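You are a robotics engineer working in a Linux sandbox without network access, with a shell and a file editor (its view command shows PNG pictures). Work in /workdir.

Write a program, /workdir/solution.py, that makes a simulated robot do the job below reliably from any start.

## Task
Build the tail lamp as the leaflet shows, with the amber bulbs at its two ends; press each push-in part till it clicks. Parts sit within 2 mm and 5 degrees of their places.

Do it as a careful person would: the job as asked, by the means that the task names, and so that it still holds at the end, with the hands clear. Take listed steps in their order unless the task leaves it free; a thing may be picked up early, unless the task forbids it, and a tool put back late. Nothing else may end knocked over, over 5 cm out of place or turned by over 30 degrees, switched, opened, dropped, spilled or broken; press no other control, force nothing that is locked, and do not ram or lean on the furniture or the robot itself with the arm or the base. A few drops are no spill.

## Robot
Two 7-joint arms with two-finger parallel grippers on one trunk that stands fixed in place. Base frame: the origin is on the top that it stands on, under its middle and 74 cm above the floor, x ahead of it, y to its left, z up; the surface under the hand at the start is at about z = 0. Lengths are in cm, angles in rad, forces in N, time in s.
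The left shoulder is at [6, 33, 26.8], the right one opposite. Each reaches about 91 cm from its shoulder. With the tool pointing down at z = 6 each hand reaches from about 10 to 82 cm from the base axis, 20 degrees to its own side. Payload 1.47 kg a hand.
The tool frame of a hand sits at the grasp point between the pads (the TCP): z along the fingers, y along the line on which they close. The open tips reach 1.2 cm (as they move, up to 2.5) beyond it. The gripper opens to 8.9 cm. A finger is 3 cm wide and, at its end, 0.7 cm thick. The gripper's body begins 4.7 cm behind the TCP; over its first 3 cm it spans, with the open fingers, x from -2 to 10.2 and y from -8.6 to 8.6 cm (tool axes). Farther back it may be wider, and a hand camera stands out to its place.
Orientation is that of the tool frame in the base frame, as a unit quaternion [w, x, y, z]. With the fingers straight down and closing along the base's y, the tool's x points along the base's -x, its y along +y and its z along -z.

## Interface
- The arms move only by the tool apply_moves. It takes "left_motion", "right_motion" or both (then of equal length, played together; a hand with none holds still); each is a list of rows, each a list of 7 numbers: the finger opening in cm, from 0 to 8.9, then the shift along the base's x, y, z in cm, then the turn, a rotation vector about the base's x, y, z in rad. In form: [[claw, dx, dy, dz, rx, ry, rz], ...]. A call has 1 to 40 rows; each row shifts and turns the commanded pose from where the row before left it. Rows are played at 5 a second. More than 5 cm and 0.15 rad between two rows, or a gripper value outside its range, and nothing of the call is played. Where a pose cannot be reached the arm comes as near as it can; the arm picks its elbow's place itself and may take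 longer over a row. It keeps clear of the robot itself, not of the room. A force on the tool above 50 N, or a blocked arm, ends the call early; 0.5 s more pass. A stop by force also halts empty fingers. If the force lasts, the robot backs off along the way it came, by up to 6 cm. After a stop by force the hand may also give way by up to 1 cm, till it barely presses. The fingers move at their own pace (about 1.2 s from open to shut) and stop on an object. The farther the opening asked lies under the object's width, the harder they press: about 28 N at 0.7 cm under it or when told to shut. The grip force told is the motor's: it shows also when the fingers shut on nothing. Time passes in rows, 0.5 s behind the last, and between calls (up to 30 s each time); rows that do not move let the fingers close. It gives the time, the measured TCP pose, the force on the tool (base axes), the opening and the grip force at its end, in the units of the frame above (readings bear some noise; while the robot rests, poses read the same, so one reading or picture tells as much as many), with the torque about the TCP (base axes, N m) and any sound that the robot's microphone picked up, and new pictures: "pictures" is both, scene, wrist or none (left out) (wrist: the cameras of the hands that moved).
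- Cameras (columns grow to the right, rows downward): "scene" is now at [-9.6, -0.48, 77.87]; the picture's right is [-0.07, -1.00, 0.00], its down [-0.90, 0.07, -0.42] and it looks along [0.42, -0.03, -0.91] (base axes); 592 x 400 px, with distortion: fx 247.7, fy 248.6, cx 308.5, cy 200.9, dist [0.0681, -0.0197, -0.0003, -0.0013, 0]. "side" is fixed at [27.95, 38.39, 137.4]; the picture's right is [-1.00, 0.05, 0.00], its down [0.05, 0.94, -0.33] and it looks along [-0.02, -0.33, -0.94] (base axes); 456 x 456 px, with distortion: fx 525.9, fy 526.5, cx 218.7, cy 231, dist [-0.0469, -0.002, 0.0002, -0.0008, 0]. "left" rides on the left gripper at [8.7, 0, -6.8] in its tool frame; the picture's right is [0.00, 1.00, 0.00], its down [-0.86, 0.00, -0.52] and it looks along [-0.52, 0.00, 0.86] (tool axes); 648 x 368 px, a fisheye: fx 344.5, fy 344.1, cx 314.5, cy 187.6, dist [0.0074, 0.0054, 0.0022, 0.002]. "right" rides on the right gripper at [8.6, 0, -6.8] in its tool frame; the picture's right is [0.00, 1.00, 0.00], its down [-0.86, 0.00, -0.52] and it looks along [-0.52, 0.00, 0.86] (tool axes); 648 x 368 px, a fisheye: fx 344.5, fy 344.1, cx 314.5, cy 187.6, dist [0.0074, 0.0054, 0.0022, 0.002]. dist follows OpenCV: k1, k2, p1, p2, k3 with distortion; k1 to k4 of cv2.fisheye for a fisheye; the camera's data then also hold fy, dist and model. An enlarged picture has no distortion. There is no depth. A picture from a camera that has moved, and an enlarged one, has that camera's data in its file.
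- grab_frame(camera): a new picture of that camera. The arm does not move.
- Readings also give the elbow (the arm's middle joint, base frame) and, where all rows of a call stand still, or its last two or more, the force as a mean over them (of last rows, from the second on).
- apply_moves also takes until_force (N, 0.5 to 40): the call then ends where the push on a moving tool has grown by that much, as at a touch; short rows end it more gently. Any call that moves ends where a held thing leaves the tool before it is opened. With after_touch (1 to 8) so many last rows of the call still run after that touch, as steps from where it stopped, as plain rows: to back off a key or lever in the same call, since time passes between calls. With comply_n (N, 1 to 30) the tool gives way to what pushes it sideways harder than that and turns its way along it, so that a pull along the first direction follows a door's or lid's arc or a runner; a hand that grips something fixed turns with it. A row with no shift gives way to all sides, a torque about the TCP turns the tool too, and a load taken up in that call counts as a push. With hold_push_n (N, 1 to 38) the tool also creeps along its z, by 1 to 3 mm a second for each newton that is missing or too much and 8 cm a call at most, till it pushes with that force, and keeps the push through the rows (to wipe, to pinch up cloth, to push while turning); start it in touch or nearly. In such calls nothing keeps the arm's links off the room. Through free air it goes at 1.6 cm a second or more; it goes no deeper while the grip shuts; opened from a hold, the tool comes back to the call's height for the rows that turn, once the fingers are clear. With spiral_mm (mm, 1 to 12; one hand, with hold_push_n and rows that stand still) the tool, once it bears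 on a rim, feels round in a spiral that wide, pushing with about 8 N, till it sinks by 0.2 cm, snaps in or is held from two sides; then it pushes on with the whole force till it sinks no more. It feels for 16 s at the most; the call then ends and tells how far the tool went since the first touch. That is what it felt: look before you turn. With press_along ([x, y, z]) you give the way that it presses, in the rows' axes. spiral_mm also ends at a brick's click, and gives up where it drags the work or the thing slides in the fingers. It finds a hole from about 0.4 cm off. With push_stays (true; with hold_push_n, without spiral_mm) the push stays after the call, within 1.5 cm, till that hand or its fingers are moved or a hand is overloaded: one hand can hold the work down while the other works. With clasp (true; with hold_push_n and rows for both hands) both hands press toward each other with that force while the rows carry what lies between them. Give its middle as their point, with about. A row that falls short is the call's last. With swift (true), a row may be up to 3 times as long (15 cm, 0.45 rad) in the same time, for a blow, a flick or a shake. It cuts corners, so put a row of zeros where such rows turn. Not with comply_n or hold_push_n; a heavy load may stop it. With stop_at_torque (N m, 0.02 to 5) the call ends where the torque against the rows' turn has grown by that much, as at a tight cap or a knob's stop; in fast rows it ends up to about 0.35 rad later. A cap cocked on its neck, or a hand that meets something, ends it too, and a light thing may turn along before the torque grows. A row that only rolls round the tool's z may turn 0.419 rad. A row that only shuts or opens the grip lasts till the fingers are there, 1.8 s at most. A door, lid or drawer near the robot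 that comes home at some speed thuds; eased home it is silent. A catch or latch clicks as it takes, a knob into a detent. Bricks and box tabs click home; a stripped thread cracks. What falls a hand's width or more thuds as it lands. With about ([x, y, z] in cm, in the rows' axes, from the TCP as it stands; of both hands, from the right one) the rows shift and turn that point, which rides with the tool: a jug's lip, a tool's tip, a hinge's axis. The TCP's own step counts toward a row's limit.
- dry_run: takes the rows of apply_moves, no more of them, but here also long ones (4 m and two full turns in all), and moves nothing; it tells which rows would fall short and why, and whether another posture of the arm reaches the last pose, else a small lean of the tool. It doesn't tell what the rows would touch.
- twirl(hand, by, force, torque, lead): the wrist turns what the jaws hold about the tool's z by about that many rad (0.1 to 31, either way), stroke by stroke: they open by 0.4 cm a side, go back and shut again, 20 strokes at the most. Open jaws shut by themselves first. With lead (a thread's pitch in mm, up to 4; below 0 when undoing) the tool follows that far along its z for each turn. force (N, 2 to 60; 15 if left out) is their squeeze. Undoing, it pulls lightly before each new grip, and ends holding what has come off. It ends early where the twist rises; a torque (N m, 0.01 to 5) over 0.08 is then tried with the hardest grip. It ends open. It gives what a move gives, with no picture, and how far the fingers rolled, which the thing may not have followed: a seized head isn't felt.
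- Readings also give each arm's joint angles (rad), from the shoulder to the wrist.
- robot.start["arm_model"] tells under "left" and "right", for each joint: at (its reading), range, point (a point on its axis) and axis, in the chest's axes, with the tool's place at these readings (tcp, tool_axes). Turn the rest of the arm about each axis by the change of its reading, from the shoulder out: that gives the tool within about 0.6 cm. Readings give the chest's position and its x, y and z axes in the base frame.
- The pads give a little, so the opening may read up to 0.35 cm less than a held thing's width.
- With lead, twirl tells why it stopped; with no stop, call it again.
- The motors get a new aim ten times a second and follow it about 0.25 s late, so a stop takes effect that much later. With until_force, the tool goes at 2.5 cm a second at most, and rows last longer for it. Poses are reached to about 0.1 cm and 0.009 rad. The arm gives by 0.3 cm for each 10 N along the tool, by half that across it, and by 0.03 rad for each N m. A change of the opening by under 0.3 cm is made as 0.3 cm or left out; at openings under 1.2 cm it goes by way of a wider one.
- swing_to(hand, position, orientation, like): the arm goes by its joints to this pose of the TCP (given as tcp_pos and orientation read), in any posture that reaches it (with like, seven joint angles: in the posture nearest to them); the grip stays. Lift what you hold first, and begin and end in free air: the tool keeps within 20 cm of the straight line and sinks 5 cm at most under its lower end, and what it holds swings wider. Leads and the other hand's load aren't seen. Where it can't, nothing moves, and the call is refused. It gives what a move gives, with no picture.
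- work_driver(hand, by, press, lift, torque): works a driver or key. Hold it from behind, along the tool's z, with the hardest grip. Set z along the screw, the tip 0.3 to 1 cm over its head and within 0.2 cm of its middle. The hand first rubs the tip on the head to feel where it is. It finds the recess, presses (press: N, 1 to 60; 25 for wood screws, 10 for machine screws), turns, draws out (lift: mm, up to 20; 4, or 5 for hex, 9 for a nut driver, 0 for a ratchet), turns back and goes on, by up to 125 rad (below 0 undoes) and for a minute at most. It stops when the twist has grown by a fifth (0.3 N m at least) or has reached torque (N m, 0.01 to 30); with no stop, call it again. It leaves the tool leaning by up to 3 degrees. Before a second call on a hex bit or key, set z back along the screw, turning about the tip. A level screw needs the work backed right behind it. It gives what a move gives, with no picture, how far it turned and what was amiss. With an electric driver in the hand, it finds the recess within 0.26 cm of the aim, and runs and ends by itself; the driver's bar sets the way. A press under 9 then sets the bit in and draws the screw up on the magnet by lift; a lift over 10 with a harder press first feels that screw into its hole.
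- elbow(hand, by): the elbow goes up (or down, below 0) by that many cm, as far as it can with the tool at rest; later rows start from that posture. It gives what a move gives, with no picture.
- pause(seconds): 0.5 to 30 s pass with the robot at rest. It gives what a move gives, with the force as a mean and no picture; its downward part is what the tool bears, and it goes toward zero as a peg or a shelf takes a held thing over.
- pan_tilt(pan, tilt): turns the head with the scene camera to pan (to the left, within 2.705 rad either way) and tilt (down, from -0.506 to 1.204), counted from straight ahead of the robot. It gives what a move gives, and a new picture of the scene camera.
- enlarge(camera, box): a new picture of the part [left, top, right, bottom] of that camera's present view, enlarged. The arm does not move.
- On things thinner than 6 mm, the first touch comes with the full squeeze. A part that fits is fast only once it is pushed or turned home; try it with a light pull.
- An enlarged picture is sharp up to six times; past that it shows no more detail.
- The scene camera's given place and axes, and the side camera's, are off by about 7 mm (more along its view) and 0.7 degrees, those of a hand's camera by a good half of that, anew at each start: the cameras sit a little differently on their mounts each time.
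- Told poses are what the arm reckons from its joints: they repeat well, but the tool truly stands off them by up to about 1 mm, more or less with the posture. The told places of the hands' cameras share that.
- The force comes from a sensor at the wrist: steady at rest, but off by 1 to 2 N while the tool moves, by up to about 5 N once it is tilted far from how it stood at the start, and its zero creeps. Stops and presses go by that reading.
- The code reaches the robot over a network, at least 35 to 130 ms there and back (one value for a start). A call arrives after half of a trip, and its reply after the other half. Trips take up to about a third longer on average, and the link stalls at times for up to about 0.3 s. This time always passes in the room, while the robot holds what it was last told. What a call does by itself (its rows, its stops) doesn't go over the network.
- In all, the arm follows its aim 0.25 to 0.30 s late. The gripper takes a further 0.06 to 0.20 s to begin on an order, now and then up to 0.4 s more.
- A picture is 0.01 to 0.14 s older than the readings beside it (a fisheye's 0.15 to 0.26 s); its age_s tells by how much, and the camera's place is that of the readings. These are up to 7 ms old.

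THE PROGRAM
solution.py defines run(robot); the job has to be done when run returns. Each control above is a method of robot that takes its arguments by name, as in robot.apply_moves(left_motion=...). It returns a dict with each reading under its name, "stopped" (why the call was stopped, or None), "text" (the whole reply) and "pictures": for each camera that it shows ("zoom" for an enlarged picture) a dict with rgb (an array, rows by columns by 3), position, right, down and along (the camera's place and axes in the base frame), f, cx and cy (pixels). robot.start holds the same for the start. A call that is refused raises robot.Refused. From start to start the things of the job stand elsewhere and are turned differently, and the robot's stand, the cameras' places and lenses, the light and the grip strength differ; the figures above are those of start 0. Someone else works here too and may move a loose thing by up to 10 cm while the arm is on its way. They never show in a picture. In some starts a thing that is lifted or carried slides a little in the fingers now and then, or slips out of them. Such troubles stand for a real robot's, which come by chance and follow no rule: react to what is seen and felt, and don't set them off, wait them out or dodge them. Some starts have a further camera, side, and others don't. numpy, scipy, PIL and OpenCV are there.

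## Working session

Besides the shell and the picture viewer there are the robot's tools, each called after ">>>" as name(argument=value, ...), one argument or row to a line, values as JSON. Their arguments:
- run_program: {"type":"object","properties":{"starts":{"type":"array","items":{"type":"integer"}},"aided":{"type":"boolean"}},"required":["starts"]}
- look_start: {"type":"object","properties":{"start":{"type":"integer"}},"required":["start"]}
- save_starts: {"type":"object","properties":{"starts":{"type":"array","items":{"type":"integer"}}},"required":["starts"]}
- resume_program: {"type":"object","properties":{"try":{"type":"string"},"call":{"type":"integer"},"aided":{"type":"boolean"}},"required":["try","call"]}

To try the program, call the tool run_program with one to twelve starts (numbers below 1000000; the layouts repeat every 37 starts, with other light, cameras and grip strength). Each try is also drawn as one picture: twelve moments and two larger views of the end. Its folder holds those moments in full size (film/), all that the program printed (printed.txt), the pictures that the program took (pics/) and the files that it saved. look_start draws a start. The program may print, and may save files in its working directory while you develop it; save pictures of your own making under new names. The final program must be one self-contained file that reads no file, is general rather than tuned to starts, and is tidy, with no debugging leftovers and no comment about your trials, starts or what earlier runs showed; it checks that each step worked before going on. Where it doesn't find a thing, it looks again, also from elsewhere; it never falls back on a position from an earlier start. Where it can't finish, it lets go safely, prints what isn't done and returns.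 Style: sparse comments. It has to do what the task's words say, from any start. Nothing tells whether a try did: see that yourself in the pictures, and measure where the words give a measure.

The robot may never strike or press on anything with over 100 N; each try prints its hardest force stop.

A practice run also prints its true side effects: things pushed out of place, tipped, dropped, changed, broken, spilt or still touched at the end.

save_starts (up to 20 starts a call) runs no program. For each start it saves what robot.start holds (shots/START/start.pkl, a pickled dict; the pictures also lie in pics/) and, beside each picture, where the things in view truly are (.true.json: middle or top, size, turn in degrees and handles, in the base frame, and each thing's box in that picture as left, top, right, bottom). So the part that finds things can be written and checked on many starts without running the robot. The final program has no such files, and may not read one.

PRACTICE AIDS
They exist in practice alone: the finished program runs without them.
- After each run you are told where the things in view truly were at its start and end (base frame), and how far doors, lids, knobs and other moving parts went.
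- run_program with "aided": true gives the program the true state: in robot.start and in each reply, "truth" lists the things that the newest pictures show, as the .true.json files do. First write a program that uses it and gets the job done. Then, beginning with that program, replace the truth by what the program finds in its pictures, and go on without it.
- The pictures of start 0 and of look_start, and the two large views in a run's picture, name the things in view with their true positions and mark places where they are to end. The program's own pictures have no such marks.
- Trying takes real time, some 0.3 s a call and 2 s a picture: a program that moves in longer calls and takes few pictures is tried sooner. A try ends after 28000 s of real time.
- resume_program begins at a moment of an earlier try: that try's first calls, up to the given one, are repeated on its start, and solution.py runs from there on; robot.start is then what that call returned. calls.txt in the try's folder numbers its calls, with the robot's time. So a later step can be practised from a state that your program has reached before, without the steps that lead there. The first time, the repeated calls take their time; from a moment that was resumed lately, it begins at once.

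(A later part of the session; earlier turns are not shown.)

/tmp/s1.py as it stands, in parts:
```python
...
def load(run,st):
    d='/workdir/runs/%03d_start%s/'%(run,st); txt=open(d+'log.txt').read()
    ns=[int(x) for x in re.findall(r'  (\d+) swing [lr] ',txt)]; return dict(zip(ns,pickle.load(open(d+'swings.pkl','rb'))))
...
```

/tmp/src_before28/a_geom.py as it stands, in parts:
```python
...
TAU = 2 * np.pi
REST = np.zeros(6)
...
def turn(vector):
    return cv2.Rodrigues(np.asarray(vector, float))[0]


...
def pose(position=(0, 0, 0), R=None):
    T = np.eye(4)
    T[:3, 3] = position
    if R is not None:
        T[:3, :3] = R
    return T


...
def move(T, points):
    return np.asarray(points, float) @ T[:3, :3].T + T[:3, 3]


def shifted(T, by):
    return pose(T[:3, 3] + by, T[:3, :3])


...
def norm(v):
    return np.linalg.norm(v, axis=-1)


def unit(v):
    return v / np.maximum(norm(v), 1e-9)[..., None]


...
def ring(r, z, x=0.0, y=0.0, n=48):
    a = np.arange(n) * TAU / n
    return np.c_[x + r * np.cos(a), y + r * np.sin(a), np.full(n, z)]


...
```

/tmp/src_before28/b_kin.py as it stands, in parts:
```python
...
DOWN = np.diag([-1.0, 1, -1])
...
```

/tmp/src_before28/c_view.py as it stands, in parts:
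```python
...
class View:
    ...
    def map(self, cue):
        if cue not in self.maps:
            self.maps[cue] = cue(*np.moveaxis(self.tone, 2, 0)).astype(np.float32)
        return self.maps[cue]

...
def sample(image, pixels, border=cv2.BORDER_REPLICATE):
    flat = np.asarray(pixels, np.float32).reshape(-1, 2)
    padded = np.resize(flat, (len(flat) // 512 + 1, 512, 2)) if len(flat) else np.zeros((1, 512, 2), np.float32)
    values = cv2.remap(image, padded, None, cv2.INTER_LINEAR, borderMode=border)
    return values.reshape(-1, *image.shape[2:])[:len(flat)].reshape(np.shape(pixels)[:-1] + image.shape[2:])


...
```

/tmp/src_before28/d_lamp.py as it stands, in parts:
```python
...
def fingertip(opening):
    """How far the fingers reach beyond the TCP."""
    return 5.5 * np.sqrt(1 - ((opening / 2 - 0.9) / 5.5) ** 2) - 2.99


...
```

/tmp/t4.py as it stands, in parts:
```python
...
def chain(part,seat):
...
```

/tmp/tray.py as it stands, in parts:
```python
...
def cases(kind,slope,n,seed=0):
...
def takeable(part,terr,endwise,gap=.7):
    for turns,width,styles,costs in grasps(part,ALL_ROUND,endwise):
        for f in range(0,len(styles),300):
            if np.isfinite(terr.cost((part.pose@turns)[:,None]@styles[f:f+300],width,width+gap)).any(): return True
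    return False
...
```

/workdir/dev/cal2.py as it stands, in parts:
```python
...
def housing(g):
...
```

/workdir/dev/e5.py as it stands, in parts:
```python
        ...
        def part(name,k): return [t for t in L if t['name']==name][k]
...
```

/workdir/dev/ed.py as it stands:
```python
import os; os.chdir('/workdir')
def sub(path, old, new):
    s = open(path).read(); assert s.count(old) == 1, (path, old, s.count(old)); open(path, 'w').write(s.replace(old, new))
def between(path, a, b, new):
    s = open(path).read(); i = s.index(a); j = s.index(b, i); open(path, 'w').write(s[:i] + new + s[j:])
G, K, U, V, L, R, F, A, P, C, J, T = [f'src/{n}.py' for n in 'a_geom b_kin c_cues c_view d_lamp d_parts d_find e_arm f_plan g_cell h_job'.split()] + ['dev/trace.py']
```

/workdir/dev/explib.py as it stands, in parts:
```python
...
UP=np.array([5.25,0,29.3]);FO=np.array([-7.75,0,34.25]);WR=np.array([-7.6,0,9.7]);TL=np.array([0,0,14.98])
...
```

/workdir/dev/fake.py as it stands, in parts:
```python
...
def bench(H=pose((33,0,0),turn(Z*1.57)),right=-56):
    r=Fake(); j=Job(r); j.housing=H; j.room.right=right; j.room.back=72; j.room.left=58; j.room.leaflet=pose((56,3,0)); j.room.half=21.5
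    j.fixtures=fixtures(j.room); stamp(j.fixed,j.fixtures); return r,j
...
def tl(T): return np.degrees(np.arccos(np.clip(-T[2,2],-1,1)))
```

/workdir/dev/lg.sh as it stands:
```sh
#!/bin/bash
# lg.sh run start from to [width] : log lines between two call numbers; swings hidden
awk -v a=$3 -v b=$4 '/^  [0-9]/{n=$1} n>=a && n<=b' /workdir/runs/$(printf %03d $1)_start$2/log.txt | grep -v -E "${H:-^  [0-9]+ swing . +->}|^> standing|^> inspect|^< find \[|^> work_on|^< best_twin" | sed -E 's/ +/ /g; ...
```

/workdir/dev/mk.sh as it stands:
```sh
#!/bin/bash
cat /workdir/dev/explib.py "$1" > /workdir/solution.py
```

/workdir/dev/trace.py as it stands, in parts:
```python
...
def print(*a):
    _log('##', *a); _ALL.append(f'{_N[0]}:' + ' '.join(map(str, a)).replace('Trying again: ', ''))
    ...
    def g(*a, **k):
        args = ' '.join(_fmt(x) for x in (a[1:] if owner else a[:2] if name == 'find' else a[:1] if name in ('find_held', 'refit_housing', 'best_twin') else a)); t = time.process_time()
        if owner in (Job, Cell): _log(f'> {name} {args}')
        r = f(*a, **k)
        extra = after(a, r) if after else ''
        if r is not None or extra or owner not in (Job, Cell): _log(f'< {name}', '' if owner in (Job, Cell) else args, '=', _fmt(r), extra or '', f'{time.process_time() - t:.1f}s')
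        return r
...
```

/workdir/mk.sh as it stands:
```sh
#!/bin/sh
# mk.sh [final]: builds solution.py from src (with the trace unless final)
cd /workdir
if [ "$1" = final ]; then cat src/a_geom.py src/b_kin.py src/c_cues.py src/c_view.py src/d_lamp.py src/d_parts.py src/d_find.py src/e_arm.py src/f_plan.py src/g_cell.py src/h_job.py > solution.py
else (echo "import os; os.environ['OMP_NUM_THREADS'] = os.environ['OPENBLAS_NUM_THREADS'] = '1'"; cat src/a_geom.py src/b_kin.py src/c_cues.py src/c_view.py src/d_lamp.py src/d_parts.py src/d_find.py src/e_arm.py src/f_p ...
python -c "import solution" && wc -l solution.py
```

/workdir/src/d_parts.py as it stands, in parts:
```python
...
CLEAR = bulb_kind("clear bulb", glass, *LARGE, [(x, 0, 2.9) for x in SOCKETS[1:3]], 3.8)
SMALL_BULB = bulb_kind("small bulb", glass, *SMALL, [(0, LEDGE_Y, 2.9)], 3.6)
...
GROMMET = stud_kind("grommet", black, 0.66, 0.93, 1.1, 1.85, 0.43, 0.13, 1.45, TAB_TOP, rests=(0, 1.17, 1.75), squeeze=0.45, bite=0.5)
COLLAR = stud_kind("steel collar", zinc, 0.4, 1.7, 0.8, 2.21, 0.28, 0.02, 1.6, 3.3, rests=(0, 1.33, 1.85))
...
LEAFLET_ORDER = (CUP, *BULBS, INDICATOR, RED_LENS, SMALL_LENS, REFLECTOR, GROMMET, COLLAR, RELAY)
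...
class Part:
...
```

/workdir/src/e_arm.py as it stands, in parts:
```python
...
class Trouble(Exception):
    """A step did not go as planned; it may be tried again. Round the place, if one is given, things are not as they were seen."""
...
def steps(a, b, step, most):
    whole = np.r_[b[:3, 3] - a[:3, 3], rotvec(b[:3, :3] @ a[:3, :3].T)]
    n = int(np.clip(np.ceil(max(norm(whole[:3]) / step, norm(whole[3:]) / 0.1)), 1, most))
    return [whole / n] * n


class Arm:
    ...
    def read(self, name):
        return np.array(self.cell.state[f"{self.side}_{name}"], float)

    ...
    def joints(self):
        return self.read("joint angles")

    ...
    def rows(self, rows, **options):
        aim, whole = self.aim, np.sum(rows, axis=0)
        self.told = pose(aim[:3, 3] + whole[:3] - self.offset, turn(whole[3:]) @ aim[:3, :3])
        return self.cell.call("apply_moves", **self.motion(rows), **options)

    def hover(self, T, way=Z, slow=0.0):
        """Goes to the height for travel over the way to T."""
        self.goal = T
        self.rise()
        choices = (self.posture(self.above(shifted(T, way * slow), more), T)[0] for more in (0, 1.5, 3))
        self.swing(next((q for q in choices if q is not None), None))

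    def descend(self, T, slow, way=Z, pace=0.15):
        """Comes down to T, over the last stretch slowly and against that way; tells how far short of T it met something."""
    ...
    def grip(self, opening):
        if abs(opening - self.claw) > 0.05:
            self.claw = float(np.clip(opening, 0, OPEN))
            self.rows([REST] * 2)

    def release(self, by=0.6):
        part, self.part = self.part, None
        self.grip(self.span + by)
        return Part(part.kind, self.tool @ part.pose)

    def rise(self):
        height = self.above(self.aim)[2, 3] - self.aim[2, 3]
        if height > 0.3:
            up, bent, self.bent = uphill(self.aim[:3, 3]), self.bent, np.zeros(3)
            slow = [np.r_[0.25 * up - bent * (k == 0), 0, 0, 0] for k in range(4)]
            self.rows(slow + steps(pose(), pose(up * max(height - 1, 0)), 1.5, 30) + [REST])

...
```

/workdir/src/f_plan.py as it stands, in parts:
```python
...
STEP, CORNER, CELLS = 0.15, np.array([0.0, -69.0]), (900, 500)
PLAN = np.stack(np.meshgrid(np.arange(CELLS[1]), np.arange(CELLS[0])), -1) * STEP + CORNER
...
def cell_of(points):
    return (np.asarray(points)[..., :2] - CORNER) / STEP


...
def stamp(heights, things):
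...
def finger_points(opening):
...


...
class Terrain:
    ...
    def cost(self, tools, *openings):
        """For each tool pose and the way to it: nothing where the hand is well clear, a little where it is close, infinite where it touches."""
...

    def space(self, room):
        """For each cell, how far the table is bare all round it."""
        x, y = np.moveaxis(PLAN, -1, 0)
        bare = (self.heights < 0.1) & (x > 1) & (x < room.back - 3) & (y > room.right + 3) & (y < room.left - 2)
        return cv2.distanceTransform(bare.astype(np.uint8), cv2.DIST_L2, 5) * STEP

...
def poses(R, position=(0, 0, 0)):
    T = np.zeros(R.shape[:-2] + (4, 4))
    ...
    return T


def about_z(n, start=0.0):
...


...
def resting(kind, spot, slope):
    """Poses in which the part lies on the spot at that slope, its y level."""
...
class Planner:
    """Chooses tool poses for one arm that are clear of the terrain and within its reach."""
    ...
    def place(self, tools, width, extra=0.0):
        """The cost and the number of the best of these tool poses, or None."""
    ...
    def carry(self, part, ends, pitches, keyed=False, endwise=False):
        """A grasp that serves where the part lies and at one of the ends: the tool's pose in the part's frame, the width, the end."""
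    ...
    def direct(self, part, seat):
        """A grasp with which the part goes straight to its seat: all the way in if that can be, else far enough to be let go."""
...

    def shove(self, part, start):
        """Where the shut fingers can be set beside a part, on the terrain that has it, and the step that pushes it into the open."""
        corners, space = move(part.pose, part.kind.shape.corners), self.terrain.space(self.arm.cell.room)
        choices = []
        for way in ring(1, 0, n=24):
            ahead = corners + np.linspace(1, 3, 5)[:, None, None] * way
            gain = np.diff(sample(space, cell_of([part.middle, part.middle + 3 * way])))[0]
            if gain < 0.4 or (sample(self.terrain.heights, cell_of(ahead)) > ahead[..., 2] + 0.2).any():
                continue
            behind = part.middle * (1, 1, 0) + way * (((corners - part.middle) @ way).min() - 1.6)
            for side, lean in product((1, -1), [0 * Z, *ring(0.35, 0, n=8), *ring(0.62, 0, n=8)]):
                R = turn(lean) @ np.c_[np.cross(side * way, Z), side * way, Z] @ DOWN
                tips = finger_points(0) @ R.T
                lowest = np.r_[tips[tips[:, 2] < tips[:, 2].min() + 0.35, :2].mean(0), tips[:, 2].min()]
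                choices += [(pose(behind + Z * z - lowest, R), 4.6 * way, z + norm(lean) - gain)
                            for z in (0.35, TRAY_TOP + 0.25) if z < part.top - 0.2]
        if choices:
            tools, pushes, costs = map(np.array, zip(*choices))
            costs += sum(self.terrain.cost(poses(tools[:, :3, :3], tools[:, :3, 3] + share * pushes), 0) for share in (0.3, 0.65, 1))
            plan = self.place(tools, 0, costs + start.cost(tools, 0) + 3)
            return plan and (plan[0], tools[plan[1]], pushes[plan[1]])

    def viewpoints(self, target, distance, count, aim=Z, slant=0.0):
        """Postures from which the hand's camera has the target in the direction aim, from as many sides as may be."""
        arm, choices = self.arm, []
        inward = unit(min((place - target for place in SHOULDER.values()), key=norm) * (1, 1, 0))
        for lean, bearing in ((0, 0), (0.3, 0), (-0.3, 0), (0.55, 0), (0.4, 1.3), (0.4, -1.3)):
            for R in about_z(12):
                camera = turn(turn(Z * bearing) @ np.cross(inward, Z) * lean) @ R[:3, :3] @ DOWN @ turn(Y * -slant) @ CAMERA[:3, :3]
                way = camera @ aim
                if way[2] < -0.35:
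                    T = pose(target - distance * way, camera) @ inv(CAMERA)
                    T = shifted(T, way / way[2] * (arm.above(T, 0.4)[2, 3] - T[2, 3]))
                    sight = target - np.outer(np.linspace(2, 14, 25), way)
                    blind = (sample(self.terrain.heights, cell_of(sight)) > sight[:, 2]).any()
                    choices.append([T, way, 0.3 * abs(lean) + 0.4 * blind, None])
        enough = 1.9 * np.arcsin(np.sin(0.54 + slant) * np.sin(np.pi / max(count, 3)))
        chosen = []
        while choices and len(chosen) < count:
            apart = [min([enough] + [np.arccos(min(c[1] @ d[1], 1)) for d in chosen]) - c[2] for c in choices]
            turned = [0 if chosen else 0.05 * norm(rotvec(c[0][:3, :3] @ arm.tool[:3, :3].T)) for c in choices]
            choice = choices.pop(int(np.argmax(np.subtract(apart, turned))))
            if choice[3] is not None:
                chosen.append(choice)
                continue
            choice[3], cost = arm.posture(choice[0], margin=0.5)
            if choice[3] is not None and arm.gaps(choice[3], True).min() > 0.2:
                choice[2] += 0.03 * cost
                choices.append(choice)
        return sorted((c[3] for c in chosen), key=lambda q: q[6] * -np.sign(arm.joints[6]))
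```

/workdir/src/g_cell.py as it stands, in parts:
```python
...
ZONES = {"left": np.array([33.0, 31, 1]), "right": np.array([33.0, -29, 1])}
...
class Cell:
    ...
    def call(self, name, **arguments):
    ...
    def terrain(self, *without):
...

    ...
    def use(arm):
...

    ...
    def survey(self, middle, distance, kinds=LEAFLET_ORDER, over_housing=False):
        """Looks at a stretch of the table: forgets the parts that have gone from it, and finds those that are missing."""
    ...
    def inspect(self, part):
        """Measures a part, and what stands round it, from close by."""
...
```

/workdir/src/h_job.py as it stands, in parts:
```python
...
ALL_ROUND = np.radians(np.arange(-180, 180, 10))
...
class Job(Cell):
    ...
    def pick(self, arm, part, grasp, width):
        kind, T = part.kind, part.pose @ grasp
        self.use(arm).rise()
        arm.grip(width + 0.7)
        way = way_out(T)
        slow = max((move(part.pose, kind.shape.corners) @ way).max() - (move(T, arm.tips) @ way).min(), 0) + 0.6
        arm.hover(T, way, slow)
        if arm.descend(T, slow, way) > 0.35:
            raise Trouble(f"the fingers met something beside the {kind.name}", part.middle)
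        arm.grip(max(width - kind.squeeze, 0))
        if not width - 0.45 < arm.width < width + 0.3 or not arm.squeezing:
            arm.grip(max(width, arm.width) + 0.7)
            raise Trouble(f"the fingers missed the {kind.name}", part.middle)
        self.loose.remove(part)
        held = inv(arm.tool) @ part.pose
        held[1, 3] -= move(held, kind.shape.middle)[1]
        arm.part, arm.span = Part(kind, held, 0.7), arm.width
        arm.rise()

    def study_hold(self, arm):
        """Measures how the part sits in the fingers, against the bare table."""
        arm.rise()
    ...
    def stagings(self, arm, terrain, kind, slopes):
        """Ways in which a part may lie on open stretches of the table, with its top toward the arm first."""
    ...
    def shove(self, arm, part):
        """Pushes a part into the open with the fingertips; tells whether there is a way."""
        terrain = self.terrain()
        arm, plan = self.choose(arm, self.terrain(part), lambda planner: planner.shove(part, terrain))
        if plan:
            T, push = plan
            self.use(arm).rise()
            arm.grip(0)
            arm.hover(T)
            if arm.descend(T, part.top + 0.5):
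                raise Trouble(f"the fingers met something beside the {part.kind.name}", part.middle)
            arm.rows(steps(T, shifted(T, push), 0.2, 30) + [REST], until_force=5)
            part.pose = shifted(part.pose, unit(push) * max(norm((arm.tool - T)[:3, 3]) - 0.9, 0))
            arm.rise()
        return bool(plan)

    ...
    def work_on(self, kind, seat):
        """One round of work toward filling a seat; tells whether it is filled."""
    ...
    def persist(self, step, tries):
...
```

```bash
cd /workdir && python - <<'E'
exec(open('dev/ed.py').read())
sub(P,'''    def space(self, room):
        """For each cell, how far the table is bare all round it."""''','''    def space(self, room, level=0.1):
        """For each cell, how far the table is free all round it above that level."""''')
sub(P,"bare = (self.heights < 0.1) &","bare = (self.heights < level) &")
between(P,"    def shove(self, part, start):","    def viewpoints","""    def escapes(self, part):
        \"\"\"The steps by which a part can slide toward the open, each with the room that it gains.\"\"\"
        corners = move(part.pose, part.kind.shape.corners)
        space = np.minimum(self.terrain.space(self.arm.cell.room, corners[:, 2].min() + 0.35), 4)
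        for way in ring(1, 0, n=24):
            path = np.outer(np.arange(0, 3.1, 0.25), way)
            places = corners + path[:, None]
            sunk = np.maximum(sample(self.terrain.heights, cell_of(places)) - places[..., 2] - 0.2, 0).mean(1)
            gains = sample(space, cell_of(places)).mean(1)[np.maximum.accumulate(sunk) < sunk[0] + 0.01]
            if len(gains) > 3:
                k = 3 + gains[3:].argmax()
                yield path[k], gains[k] - gains[0] + self.arm.cell.random.uniform(0, 0.2)

    def shove(self, part, start):
        \"\"\"Where the shut fingers are set, beside a part or on it, and the step that takes it toward the open. start has the part on it.\"\"\"
        corners, choices = move(part.pose, part.kind.shape.corners), []
        crest = corners[corners[:, 2] > part.top - 0.04].mean(0)
        for step, gain in self.escapes(part):
            way = unit(step)
            for quarter, lean in product(about_z(4)[:, :3, :3], [0 * Z, *ring(0.35, 0, n=8), *ring(0.62, 0, n=8)]):
                R = turn(lean) @ quarter @ np.c_[way, np.cross(Z, way), Z] @ DOWN
                tips = finger_points(0) @ R.T
                lowest = np.r_[tips[tips[:, 2] < tips[:, 2].min() + 0.2, :2].mean(0), tips[:, 2].min()]
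                if norm(lean) < 0.5 and norm(step) < 2.1:
                    choices.append((pose(crest - lowest, R), step, 0.6 + 2 * norm(lean) - 2 * gain, True))
                low = corners[:, 2].min() + 0.3
                front = ((tips - lowest) @ way)[tips[:, 2] - lowest[2] < part.top - low + 0.3].max()
                behind = part.middle * (1, 1, 0) + way * (((corners - part.middle) @ way).min() - front - 0.4)
                choices.append((pose(behind + Z * low - lowest, R), step + 0.4 * way, norm(lean) - 2 * gain, False))
        if choices:
            tools, pushes, costs, on_top = map(np.array, zip(*choices))
            costs += sum(self.terrain.cost(poses(tools[:, :3, :3], tools[:, :3, 3] + share * pushes), 0) for share in (0.3, 0.65, 1))
            plan = self.place(tools, 0, costs + np.where(on_top, 0, start.cost(tools, 0)) + 4)
            return plan and (plan[0], tools[plan[1]], pushes[plan[1]], on_top[plan[1]])

""")
between(J,"            T, push = plan\n","            arm.rise()\n        return bool(plan)\n\n    def make_room","""            T, push, on_top = plan
            self.use(arm).rise()
            arm.grip(0)
            arm.hover(T)
            end = shifted(T, -0.5 * Z * on_top)
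            if bool(arm.descend(end, part.top - move(end, Z * fingertip(0))[2] + 1)) != on_top:
                raise Trouble(f"the {part.kind.name} does not lie as it was seen", part.middle)
            options = dict(hold_push_n=4, press_along=[0, 0, -1], comply_n=6) if on_top else dict(until_force=5)
            arm.rows(steps(T, shifted(T, push), 0.2, 30) + [REST], **options)
            part.pose = shifted(part.pose, 0.75 * (arm.tool - T)[:3, 3] * (1, 1, 0))
""")
E
./mk.sh && cat > /tmp/t11.py <<'E'
exec(open('/tmp/tray.py').read())
import inspect
E
sed -n 1,30p dev/fake.py | cut -c1-220
```

```text
2157 solution.py
# offline planning bench: a Job with a kinematic stand-in for the robot
import sys,pickle,glob,time,os,re
os.environ['OMP_NUM_THREADS']='1'
for f in 'a_geom b_kin c_cues c_view d_lamp d_parts d_find e_arm f_plan g_cell h_job'.split(): exec(compile(open(f'/workdir/src/{f}.py').read(),f,'exec'))
np.set_printoptions(precision=2,suppress=True,linewidth=190)
class Fake:
    class Refused(Exception): pass
    def __init__(s):
        s.start={}
        for side in SHOULDER: s.put(side,WAITING); s.start[side+'_gripper_width']=8.9
    def put(s,side,q):
        o,a=links(side,q); x,y,z,w=Rotation.from_matrix(a[0,3]).as_quat()
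        s.start.update({side+'_joint angles':list(q),side+'_tcp_pos':o[0,3],side+'_orientation':[w,x,y,z]})
def bench(H=pose((33,0,0),turn(Z*1.57)),right=-56):
    r=Fake(); j=Job(r); j.housing=H; j.room.right=right; j.room.back=72; j.room.left=58; j.room.leaflet=pose((56,3,0)); j.room.half=21.5
    j.fixtures=fixtures(j.room); stamp(j.fixed,j.fixtures); return r,j
def lying(kind,x,y,slope,k=0,z=0): return Part(kind,resting(kind,np.array([x,y,z],float),slope)[k])
def tl(T): return np.degrees(np.arccos(np.clip(-T[2,2],-1,1)))
```

```bash
cd /workdir && cat > /tmp/t11.py <<'E'
exec(open('/tmp/tray.py').read())
r,j=bench(); j.relief=r3
for kind,slope in ((SMALL_BULB,TAU/4),(COLLAR,1.33),(GROMMET,1.17)):
    out=[]
    for p in cases(kind,slope,30):
        j.loose=[p]; s=''; t=time.time()
        for n in range(4):
            terr=j.terrain(p)
            if takeable(p,terr,False) or takeable(p,terr,True): break
            pl=Planner(j.arms['left'],terr).shove(p,j.terrain())
            if not pl: s+='NONE'; break
            s+=f"{'top' if pl[3] else 'side'}{norm(pl[2]):.1f}/t{tl(pl[1]):.0f} "
            p.pose=shifted(p.pose,pl[2]*(0.8 if pl[3] else 1-0.4/norm(pl[2])))
        else: s+='STILL'
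        if s: out.append(s+'%.0fs'%(time.time()-t))
    print(kind.name,' | '.join(out),flush=True)
E
python /tmp/t11.py
```

```text
small bulb top1.0/t20 1s | top1.2/t20 1s | side3.4/t36 1s | top2.0/t20 1s | side1.2/t20 side3.4/t20 1s
steel collar side1.4/t20 1s | top1.2/t20 side3.4/t0 2s | top1.5/t0 1s | top1.2/t0 top2.0/t0 1s | NONE0s | side3.4/t20 1s | side3.4/t20 1s | side3.4/t36 1s | top1.5/t0 top2.0/t0 1s | top1.2/t0 1s | top2.0/t0 1s | top2.0/t0 top0.8/t0 top1.2/t0 top1.8/t0 STILL2s
grommet top1.8/t0 1s | side3.4/t20 1s
```

```bash
cd /workdir && python - <<'E'
exec(open('dev/ed.py').read())
between(P,"            gains = sample(space, cell_of(places)).mean(1)[","    def shove","""            gains = sample(space, cell_of(places)).mean(1) - 20 * np.maximum.accumulate(sunk)
            k = 3 + gains[3:].argmax()
            yield path[k], gains[k] - gains[0] + self.arm.cell.random.uniform(0, 0.2)

""")
E
cat > dev/e14.py <<'E'
def _build(self):
    rng = np.random.default_rng(int(abs(self.arms['left'].joints[0]) * 1e4))
    self.persist(self.get_bearings, 3)
    self.persist(lambda: self.survey(ZONES['left'], 40, [k for k in LEAFLET_ORDER if k.side == 'left']), 2)
    posts = self.relief > 1.5
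    tray = cv2.erode((self.relief > 0.5).astype(np.uint8), np.ones((15, 15))) > 0
    gap = cv2.distanceTransform((~posts).astype(np.uint8), cv2.DIST_L2, 5) * STEP
    def scatter(kind):
        part = max((p for p in self.loose if p.kind is kind), key=lambda p: p.score)
        arm, _ = self.inspect(part)
        clear = cv2.distanceTransform((stamp(np.zeros(CELLS, np.float32), [p.thing for p in self.loose]) < .1).astype(np.uint8), cv2.DIST_L2, 5) * STEP
        places = PLAN[tray & (gap > 1.0) & (gap < 1.7) & (clear > 2.8) & (PLAN[..., 1] > 10)]
        spot = np.r_[places[rng.integers(len(places))], 0.9]
        terrain = self.terrain(part)
        for up in (0.7, 1.3, 2.0):
            plan = Planner(arm, terrain).carry(part, resting(kind, spot + up * Z, 0.9), ALL_ROUND)
            if plan: break
        else: return
        self.pick(arm, part, *plan[1:3])
        T = plan[3] @ plan[1]
        arm.hover(T); arm.descend(T, 1.5)
        self.loose.append(arm.release(1.5)); arm.rise(); self.call('pause', seconds=2)
        print('SCATTERED', kind.name)
    for kind, seat in ((CLEAR, 0), (SMALL_BULB, 0), (GROMMET, 0), (COLLAR, 0), (COLLAR, 1)):
        if kind is not GROMMET or 1: _persist(self, lambda: scatter(kind), 1)
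        if kind is COLLAR: self.loose = [p for p in self.loose[:-1] if p.kind is not COLLAR] + self.loose[-1:] if False else self.loose
        for p in self.loose[:-1]: p.tries = 9 * (p.kind is kind)
        n = [0]
        def step():
            n[0] += 1
            return bool(self.work_on(kind, kind.seats[seat]))
        ok = _persist(self, step, 9)
        print('OK' if ok else 'GAVE UP', n[0])
        self.fitted.append(Part(kind, kind.seats[seat]))
        for arm in self.arms.values(): arm.shunned, arm.goal = [], None
    return []
_persist = Job.persist
Job.build = _build
E
./mk.sh dev dev/e14.py; python /tmp/t11.py | cut -c1-400
```

```text
2194 solution.py
small bulb top1.0/t20 1s | top1.2/t20 1s | side3.4/t36 1s | top2.0/t20 1s | side1.2/t20 side3.4/t20 2s
steel collar side1.4/t20 1s | top1.2/t20 side2.9/t0 2s | top1.5/t0 1s | top0.8/t0 top1.0/t0 top2.0/t0 3s | side1.2/t20 top1.8/t20 2s | side3.4/t20 2s | side3.4/t20 1s | side3.4/t36 1s | top1.2/t0 top0.8/t0 top2.0/t0 3s | top1.2/t0 1s | top2.0/t0 1s | top2.0/t0 top0.8/t0 top1.2/t0 top1.8/t0 STILL4s
grommet top2.0/t0 1s | top0.8/t0 1s
```

>>> run_program(
  starts=[148,150,153,155],
  aided=true,
)

```text
start 148: the program ran to its end; ended at 1591 s after 802 calls; force stops 0; side effects: none; picture: runs/031_start148/film.png
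truly, at the start (base frame, cm): tail lamp housing middle [25.2, -4.4, 1.9], turned 155.0 degrees; reflector cup middle [38.7, 29.3, 1.8], turned -94.0 degrees; reflector cup middle [42.8, 26.2, 1.8], turned -90.0 degrees; reflector cup middle [35.8, 33.2, 1.8], turned -90.0 degrees; reflector cup middle [41.6, 18.0, 1.8], turned 106.0 degrees; steel collar middle [22.8, 23.7, 2.2], turned -90.0 degrees; steel collar middle [25.0, 20.2, 1.5], turned 111.0 degrees; amber bulb middle [28.8, 23.7, 3.0], turned -90.0 degrees; clear bulb middle [30.8, 33.2, 2.8], turned 51.0 degrees; clear bulb middle [28.8, 28.7, 3.0], turned -90.0 degrees; amber bulb middle [31.4, 15.3, 2.8], turned 148.0 degrees; small plate bulb middle [35.8, 18.7, 2.3], turned -90.0 degrees; red lens middle [43.6, -25.7, 3.2], turned 89.0 degrees; indicator lens middle [33.9, -28.3, 3.2], turned -83.0 degrees; indicator lens middle [35.0, -37.0, 3.2], turned -83.0 degrees; small plate lens middle [41.7, -38.6, 2.5], turned 65.0 degrees
truly, at the end (base frame, cm): tail lamp housing middle [25.2, -4.4, 1.9], turned 155.0 degrees; reflector cup middle [38.7, 29.1, 1.8], turned -95.0 degrees; reflector cup middle [42.8, 26.0, 1.8], turned -91.0 degrees; reflector cup middle [36.0, 33.1, 1.8], turned -91.0 degrees; reflector cup middle [41.4, 17.8, 1.8], turned 105.0 degrees; steel collar middle [12.3, 1.7, 2.1], turned 100.0 degrees; steel collar middle [38.2, -10.5, 2.7], turned -112.0 degrees; amber bulb middle [28.7, 23.7, 3.0], turned -91.0 degrees; clear bulb middle [27.7, -5.6, 4.8], turned -26.0 degrees; clear bulb middle [28.8, 28.7, 3.0], turned -90.0 degrees; amber bulb middle [28.9, 8.3, 1.0], turned 82.0 degrees; small plate bulb middle [29.4, 6.2, 0.6], turned -80.0 degrees; red lens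 middle [43.6, -25.7, 3.2], turned 89.0 degrees; indicator lens middle [33.9, -28.3, 3.1], turned -83.0 degrees; indicator lens middle [35.0, -37.0, 3.2], turned -83.0 degrees; small plate lens middle [41.7, -38.6, 2.5], turned 65.0 degrees
746 calls 134 pics 1516s cpu 195s 257MB | 60:SCATTERED clear bulb 105:OK 2 129:SCATTERED small bulb 153:hand met something on its way down. 156:Putting a part down: hand met something on its way down. 336:GAVE UP 9 361:SCATTERED grommet 394:OK 1 415:SCATTERED steel collar 471:OK 3 487:fingers missed steel collar. 518:fingers missed steel collar. 551:fingers missed steel collar. 645:fingers missed steel collar. 693:steel collar does not find its seat. 745:GAVE UP 9 746:The tail lamp is built.

start 150: the program ran to its end; ended at 1628 s after 820 calls; force stops 0; side effects: none; picture: runs/031_start150/film.png
truly, at the start (base frame, cm): tail lamp housing middle [35.5, -0.9, 1.9], turned 78.0 degrees; reflector cup middle [41.5, 41.8, 1.8], turned 50.0 degrees; reflector cup middle [52.5, 43.0, 1.4], turned 68.0 degrees; reflector cup middle [50.1, 21.2, 1.8], turned -15.0 degrees; reflector cup middle [52.9, 34.0, 1.4], turned 123.0 degrees; steel collar middle [37.6, 25.9, 2.0], turned 138.0 degrees; steel collar middle [38.9, 19.5, 1.1], turned -86.0 degrees; amber bulb middle [33.8, 28.7, 3.0], turned -90.0 degrees; clear bulb middle [32.5, 41.7, 2.8], turned 20.0 degrees; clear bulb middle [33.8, 33.7, 3.0], turned -90.0 degrees; amber bulb middle [24.4, 22.8, 2.8], turned -3.0 degrees; small plate bulb middle [40.8, 23.7, 2.3], turned -90.0 degrees; red lens middle [47.3, -27.3, 3.2], turned -90.0 degrees; indicator lens middle [36.5, -24.1, 3.2], turned -19.0 degrees; indicator lens middle [39.8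, -37.0, 3.2], turned -98.0 degrees; small plate lens middle [49.8, -43.1, 2.2], turned 89.0 degrees
truly, at the end (base frame, cm): tail lamp housing middle [35.5, -0.9, 1.9], turned 78.0 degrees; reflector cup middle [41.5, 41.8, 1.8], turned 50.0 degrees; reflector cup middle [52.5, 43.1, 1.4], turned 68.0 degrees; reflector cup middle [50.1, 21.2, 1.8], turned -15.0 degrees; reflector cup middle [52.9, 34.0, 1.4], turned 123.0 degrees; steel collar middle [38.5, 13.1, 2.1], turned 113.0 degrees; steel collar middle [32.5, -14.9, 2.7], turned -70.0 degrees; amber bulb middle [33.7, 28.7, 3.0], turned -90.0 degrees; clear bulb middle [32.5, 41.7, 2.8], turned 20.0 degrees; clear bulb middle [34.9, -3.6, 4.8], turned 78.0 degrees; amber bulb middle [24.5, 22.9, 2.8], turned -18.0 degrees; small plate bulb middle [40.6, -2.0, 4.1], turned 79.0 degrees; red lens middle [47.3, -27.3, 3.2], turned -90.0 degrees; indicator lens middle [36.5, -24.1, 3.2], turned -19.0 degrees; indicator lens middle [39.8, -37.0, 3.2], turned -98.0 degrees; small plate lens middle [49.8, -43.1, 2.2], turned 89.0 degrees
755 calls 127 pics 1515s cpu 155s 252MB | 60:SCATTERED clear bulb 107:OK 2 129:SCATTERED small bulb 184:hand met something on its way down. 296:OK 7 317:SCATTERED grommet 337:grommet has slid to fingertips. 376:OK 2 399:SCATTERED steel collar 482:OK 3 504:SCATTERED steel collar 567:steel collar does not find its seat. 603:steel collar does not find its seat. 717:steel collar does not find its seat. 754:GAVE UP 9 755:The tail lamp is built.

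start 153: the program ran to its end; ended at 1455 s after 739 calls; force stops 0; side effects: none; picture: runs/031_start153/film.png
truly, at the start (base frame, cm): tail lamp housing middle [32.0, 5.7, 1.9], turned 27.0 degrees; reflector cup middle [49.0, 42.7, 1.8], turned -89.0 degrees; reflector cup middle [52.0, 34.8, 1.8], turned 62.0 degrees; reflector cup middle [42.1, 42.6, 1.8], turned -89.0 degrees; reflector cup middle [42.2, 35.6, 1.8], turned -89.0 degrees; steel collar middle [44.6, 29.0, 2.0], turned 171.0 degrees; steel collar middle [33.0, 25.0, 2.0], turned -12.0 degrees; amber bulb middle [35.3, 32.9, 3.0], turned -89.0 degrees; clear bulb middle [34.7, 45.9, 2.8], turned -41.0 degrees; clear bulb middle [35.2, 37.9, 3.0], turned -89.0 degrees; amber bulb middle [22.3, 30.7, 1.0], turned 96.0 degrees; small plate bulb middle [37.4, 29.4, 2.1], turned 28.0 degrees; red lens middle [49.9, -23.7, 3.2], turned -90.0 degrees; indicator lens middle [25.4, -37.6, 2.8], turned 149.0 degrees; indicator lens middle [41.2, -29.8, 3.2], turned -90.0 degrees; small plate lens middle [41.2, -36.6, 2.5], turned 46.0 degrees
truly, at the end (base frame, cm): tail lamp housing middle [32.0, 5.7, 1.9], turned 27.0 degrees; reflector cup middle [49.0, 42.7, 1.8], turned -89.0 degrees; reflector cup middle [52.0, 34.8, 1.8], turned 62.0 degrees; reflector cup middle [42.0, 42.6, 1.8], turned -89.0 degrees; reflector cup middle [44.0, -4.8, 0.9], turned -8.0 degrees; steel collar middle [19.2, -0.8, 2.7], turned -163.0 degrees; steel collar middle [24.6, 17.6, 1.1], turned -63.0 degrees; amber bulb middle [35.7, -8.5, 1.9], turned 109.0 degrees; clear bulb middle [34.7, 45.9, 2.8], turned -41.0 degrees; clear bulb middle [29.6, 4.5, 4.8], turned -155.0 degrees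; amber bulb middle [22.3, 30.7, 1.0], turned 96.0 degrees; small plate bulb middle [34.4, 1.0, 4.1], turned 26.0 degrees; red lens middle [49.9, -23.7, 3.2], turned -90.0 degrees; indicator lens middle [25.4, -37.6, 2.8], turned 149.0 degrees; indicator lens middle [41.2, -29.8, 3.2], turned -90.0 degrees; small plate lens middle [41.2, -36.6, 2.5], turned 46.0 degrees
685 calls 129 pics 1388s cpu 167s 243MB | 62:SCATTERED clear bulb 110:OK 2 131:SCATTERED small bulb 200:OK 3 221:SCATTERED grommet 276:OK 2 397:OK 5 417:SCATTERED steel collar 481:fingers missed steel collar. 525:fingers missed steel collar. 565:steel collar does not find its seat. 600:steel collar does not find its seat. 637:steel collar does not find its seat. 676:steel collar does not find its seat. 682:GAVE UP 9 685:The tail lamp is built.

start 155: the program ran to its end; ended at 1399 s after 745 calls; force stops 0; side effects: none; picture: runs/031_start155/film.png
truly, at the start (base frame, cm): tail lamp housing middle [25.9, 1.3, 1.9], turned 161.0 degrees; reflector cup middle [47.7, 32.1, 1.5], turned 106.0 degrees; reflector cup middle [44.5, 24.0, 1.8], turned -127.0 degrees; reflector cup middle [33.6, 40.3, 1.8], turned 53.0 degrees; reflector cup middle [35.8, 31.2, 1.8], turned -90.0 degrees; steel collar middle [17.9, 27.8, 1.1], turned -33.0 degrees; steel collar middle [19.7, 19.0, 0.6], turned 11.0 degrees; amber bulb middle [28.8, 28.7, 3.0], turned -90.0 degrees; clear bulb middle [26.3, 41.1, 2.8], turned -105.0 degrees; clear bulb middle [28.8, 33.7, 3.0], turned -90.0 degrees; amber bulb middle [33.1, 23.0, 2.8], turned 66.0 degrees; small plate bulb middle [38.3, 21.6, 2.1], turned -36.0 degrees; red lens middle [41.4, -24.0, 3.2], turned -81.0 degrees; indicator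 lens middle [27.4, -21.2, 3.2], turned 48.0 degrees; indicator lens middle [33.2, -35.6, 3.2], turned -65.0 degrees; small plate lens middle [40.4, -41.9, 1.3], turned -17.0 degrees
truly, at the end (base frame, cm): tail lamp housing middle [25.9, 1.3, 1.9], turned 161.0 degrees; reflector cup middle [47.7, 32.1, 1.5], turned 106.0 degrees; reflector cup middle [44.5, 24.0, 1.8], turned -127.0 degrees; reflector cup middle [33.6, 40.3, 1.8], turned 53.0 degrees; reflector cup middle [35.8, 31.2, 1.8], turned -90.0 degrees; steel collar middle [39.5, -3.2, 2.7], turned -83.0 degrees; steel collar middle [12.4, 5.9, 2.1], turned 128.0 degrees; amber bulb middle [28.8, 28.7, 3.0], turned -90.0 degrees; clear bulb middle [26.3, 41.1, 2.8], turned -105.0 degrees; clear bulb middle [28.5, 0.4, 4.8], turned 161.0 degrees; amber bulb middle [33.1, 23.0, 2.8], turned 66.0 degrees; small plate bulb middle [27.6, 6.3, 4.1], turned 163.0 degrees; red lens middle [41.5, -24.0, 3.2], turned -82.0 degrees; indicator lens middle [27.4, -21.2, 3.2], turned 48.0 degrees; indicator lens middle [33.2, -35.6, 3.2], turned -65.0 degrees; small plate lens middle [40.4, -41.9, 1.3], turned -17.0 degrees
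686 calls 113 pics 1334s cpu 117s 259MB | 62:SCATTERED clear bulb 82:hand met something on its way down. 148:OK 3 168:SCATTERED small bulb 214:OK 2 235:SCATTERED grommet 280:grommet cannot be fitted as it is held. 328:OK 3 351:SCATTERED steel collar 383:OK 1 413:SCATTERED steel collar 456:steel collar cannot be fitted as it is held. 492:steel collar does not find its seat. 515:fingers missed steel collar. 644:steel collar does not find its seat. 683:GAVE UP 9 686:The tail lamp is built.
```

```bash
cd /workdir && cat > dev/sh.sh <<'E'
#!/bin/bash
# sh.sh run start from to : high-level log
H='^  [0-9]+ (swing|pause|apply . \[ *-?0\. +-?0\. +-?0\. *\] +->)|^  [0-9]+ .*t[0-9]+ F.*g[0-9]+ *$|^> standing|^> inspect|^< find |^> work_on|^< best_twin|^< standing_out  *$|^< work_on|^< restage|^> restage|^< direct .*= None|^< refit|^< line_up|^   <|^   doubt|^< survey' sh /workdir/dev/lg.sh $1 $2 $3 $4 ${5:-150}
E
sh dev/sh.sh 31 148 129 336 | sed -E 's/< inspect = \[\w+ \[(V[0-9]+).*\]\] </insp \1 </' | grep -v "^< direct"
```

```text
insp V28 <small bulb [19.54 32.88 1.43] t89 y96 s1.00>
> pick right <small bulb [19.54 32.88 1.43] t89 y96 s1.00> {[-0.79 2.16 1.07] t100 y-70} 1.12
> set_down right {[31.71 -29.54 2.86] t170 y-60}
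 153 r [0 0 -8.73]  -> [31.71 -29.48 8.24] t10 F[-0.4 0.1 0.3] w1.12 g22 STOP touch 
## Trying again: the hand met something on its way down.
> put_aside right
> set_down right {[31.88 -29.4 2.84] t170 y-120}
 156 r [0 0 -8.75]  -> [32 -29.39 8.19] t10 F[-0.1 -0.2 0.7] w1.12 g23 STOP touch 
## Putting a part down: the hand met something on its way down.
 157 r [0 0 -3]  -> [31.91 -29.34 8.17] t10 F[0 -0.1 0.8] w1.12 g22 STOP touch 
> survey [31.71 -29.54 1 ] 30
insp V35 <small bulb [31.91 -29.47 5.97] t92 y152 s1.00>
> pick right <small bulb [31.91 -29.47 5.97] t92 y152 s1.00> {[1.23 -1.83 1.48] t90 y124} 1.12
> set_down right {[47.66 -7.6 2.76] t180 y60}
 188 r [0 0 -8.81]  -> [47.67 -7.59 2.75] t0 F[-0.3 -0.1 0.5] w1.09 g19 STOP touch 
insp V38 <small bulb [47.57 -7.85 0.59] t90 y150 s1.00>
> pick left <small bulb [47.57 -7.85 0.59] t90 y150 s1.00> {[-1.17 1.74 1.48] t90 y-56} 1.12
> set_down left {[29 9.11 2.66] t180 y30}
 209 l [0 0 -8.84]  -> [28.99 9.15 2.69] t0 F[0 0.2 0.2] w1.09 g20 STOP touch 
insp V41 <small bulb [28.82 9.03 0.56] t89 y119 s1.00>
> pick right <small bulb [28.82 9.03 0.56] t89 y119 s1.00> {[-1.08 1.8 1.48] t90 y-59} 1.12
> set_down right {[47.35 -7.69 2.66] t180 y150}
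 231 r [0 0 -8.84]  -> [47.36 -7.69 2.71] t0 F[-0.1 -0.2 1 ] w1.09 g22 STOP touch 
insp V44 <small bulb [47.64 -7.86 0.59] t90 y60 s1.00>
> pick left <small bulb [47.64 -7.86 0.59] t90 y60 s1.00> {[1.18 -1.74 1.48] t90 y124} 1.12
> set_down left {[42.7 9.41 2.66] t180 y150}
 251 l [0 0 -8.85]  -> [42.72 9.41 2.72] t0 F[0 0.2 0.4] w1.12 g18 STOP touch 
insp V47 <small bulb [42.89 9.27 0.61] t90 y60 s1.00>
> pick right <small bulb [42.89 9.27 0.61] t90 y60 s1.00> {[1.17 -1.74 1.48] t90 y124} 1.12
> set_down right {[47.66 -7.6 2.66] t180 y60}
 272 r [0 0 -8.83]  -> [47.67 -7.58 2.71] t0 F[-0.4 -0.1 1.1] w1.12 g22 STOP touch 
insp V50 <small bulb [47.58 -7.82 0.59] t90 y151 s1.00>
> pick right <small bulb [47.58 -7.82 0.59] t90 y151 s1.00> {[-1.17 1.74 1.48] t90 y-56} 1.12
> set_down right {[47.66 -7.6 2.66] t180 y60}
 292 r [0 0 -8.84]  -> [47.67 -7.61 2.72] t0 F[-0.4 -0.1 1.3] w1.09 g22 STOP touch 
insp V53 <small bulb [47.59 -7.84 0.58] t89 y150 s1.00>
> pick left <small bulb [47.59 -7.84 0.58] t89 y150 s1.00> {[-1.17 1.74 1.48] t90 y-56} 1.12
> set_down left {[28.91 8.8 2.66] t180 y-60}
 311 l [0 0 -8.91]  -> [28.87 8.74 2.77] t0 F[0.1 0.1 0.5] w1.09 g18 STOP touch 
insp V56 <small bulb [28.79 8.9 0.55] t90 y30 s1.00>
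> pick left <small bulb [28.79 8.9 0.55] t90 y30 s1.00> {[-1.13 1.88 1.48] t90 y-59} 1.12
> set_down left {[28.6 8.89 2.76] t180 y-150}
 334 l [0 0 -8.82]  -> [28.58 8.89 2.8 ] t0 F[0.4 0 0.6] w1.12 g21 STOP touch 
## GAVE UP 9
```

```bash
cd /workdir && sh dev/lg.sh 31 148 252 275 170 | grep -E "^[<>]" | head -20; cat > /tmp/t12.py <<'E'
exec(open('/workdir/dev/chain.py').read())
L=pickle.load(open('runs/031_start148/log.pkl','rb'))
l=L[50]; print(l['fits'][0][1].round(2))
r,j=bench(l['housing']); j.fitted=[Part(CLEAR,CLEAR.seats[0])]
p=Part(SMALL_BULB,l['fits'][0][1]); j.loose=[p]
for side in ('left','right'):
  for tries in (1,5,9):
    p.tries=tries; pl=Planner(j.arms[side],j.terrain(p)); d=pl.direct(p,j.housing@SMALL_BULB.seats[0]); print(side,tries,d and d[0])
  for ends in list(j.stagings(j.arms[side],j.terrain(p),SMALL_BULB,[0])):
    c=pl.carry(p,ends,ALL_ROUND); print('  stand',ends[0][:3,3],c and (round(c[0],1),tl(p.pose@c[1]).round(),tl(c[3]@c[1]).round()))
E
python /tmp/t12.py
```

```text
< restage = True
< work_on = False
< inspect = [left [V47 V48 V49]] <small bulb [42.89 9.27 0.61] t90 y60 s1.00>
< direct <small bulb [42.89 9.27 0.61] t90 y60 s1.00> {[27.39 0.39 2.9 ] t0 y155} = None
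< direct <small bulb [42.89 9.27 0.61] t90 y60 s1.00> {[27.39 0.39 2.9 ] t0 y155} = None
> restage left <small bulb [42.89 9.27 0.61] t90 y60 s1.00> {[0 -5.3 2.9] t0 y0}
< direct <small bulb [28.8 9 0.56] t90 y90 s1.00> {[27.39 0.39 2.9 ] t0 y155} = None
< direct <small bulb [28.8 9 0.56] t90 y-60 s1.00> {[27.39 0.39 2.9 ] t0 y155} = None
< direct <small bulb [28.8 9 0.56] t90 y180 s1.00> {[27.39 0.39 2.9 ] t0 y155} = None
< direct <small bulb [35.85 9.3 0.56] t90 y60 s1.00> {[27.39 0.39 2.9 ] t0 y155} = None
< direct <small bulb [35.85 9.3 0.56] t90 y-30 s1.00> {[27.39 0.39 2.9 ] t0 y155} = None
< direct <small bulb [35.85 9.3 0.56] t90 y180 s1.00> {[27.39 0.39 2.9 ] t0 y155} = None
< direct <small bulb [42.9 9.3 0.56] t90 y60 s1.00> {[27.39 0.39 2.9 ] t0 y155} = None
< direct <small bulb [42.9 9.3 0.56] t90 y120 s1.00> {[27.39 0.39 2.9 ] t0 y155} = None
< direct <small bulb [44.7 -14.25 0.56] t90 y150 s1.00> {[27.39 0.39 2.9 ] t0 y155} = None
< direct <small bulb [44.7 -14.25 0.56] t90 y180 s1.00> {[27.39 0.39 2.9 ] t0 y155} = None
< direct <small bulb [44.7 -14.25 0.56] t90 y-30 s1.00> {[27.39 0.39 2.9 ] t0 y155} = None
< direct <small bulb [47.55 -7.8 0.56] t90 y120 s1.00> {[27.39 0.39 2.9 ] t0 y155} = None
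< direct <small bulb [47.55 -7.8 0.56] t90 y60 s1.00> {[27.39 0.39 2.9 ] t0 y155} = None
< direct <small bulb [47.55 -7.8 0.56] t90 y-30 s1.00> {[27.39 0.39 2.9 ] t0 y155} = None
[[-0.72 -0.48  0.49 46.96]
 [ 0.41  0.28  0.87 -8.9 ]
 [-0.56  0.83 -0.01  0.59]
 [ 0.    0.    0.    1.  ]]
left 1 None
left 5 None
left 9 None
  stand [29.1  13.35  0.  ] None
  stand [34.05  8.4   0.  ] None
  stand [30.3  20.25  0.  ] None
  stand [35.7  15.75  0.  ] None
right 1 None
right 5 None
right 9 None
  stand [ 29.4 -21.6   0. ] None
  stand [ 36. -24.   0.] None
  stand [ 31.8 -29.7   0. ] None
  stand [ 41.85 -20.1    0.  ] None
```

```bash
cd /workdir && cat /tmp/t9.py | cut -c1-260
```

```text
exec(open('/workdir/dev/chain.py').read())
seed=int(sys.argv[1]); rng=np.random.default_rng(seed); n=0; good=0; t0=time.time()
while time.time()-t0<float(sys.argv[2]):
    r,j=bench(pose((rng.uniform(27,36),rng.uniform(-5,5),0),turn(Z*rng.uniform(-3.14,3.14))))
    kind=[GROMMET,GROMMET,GROMMET,RELAY,COLLAR,SMALL_BULB,AMBER,REFLECTOR][rng.integers(8)]; upto(j,kind)
    s=1 if kind.side=='left' else -1
    a=rng.uniform(-1,1.1); rad=rng.uniform(8.3,12)+kind.shape.radius if rng.random()<.6 else rng.uniform(13,25)
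    x,y=6+rad*np.cos(a),s*33+s*rad*np.sin(a)
    if not -49<y<54: continue
    slope={GROMMET:[0,0,1.17,np.pi],RELAY:[0,TAU/4],COLLAR:[1.33],SMALL_BULB:[TAU/4],AMBER:[TAU/4],REFLECTOR:[.65,np.pi]}[kind]
    p=lying(kind,x,y,rng.choice(slope),rng.integers(12))
    if min(s.depth(move(inv(j.housing),p.middle[None]))[0]*-1 for s in HOUSING.solids)<3: continue
    n+=1; good+=trychain(j,p,kind.seats[rng.integers(len(kind.seats))],quiet=True)
print(good,'of',n)
```

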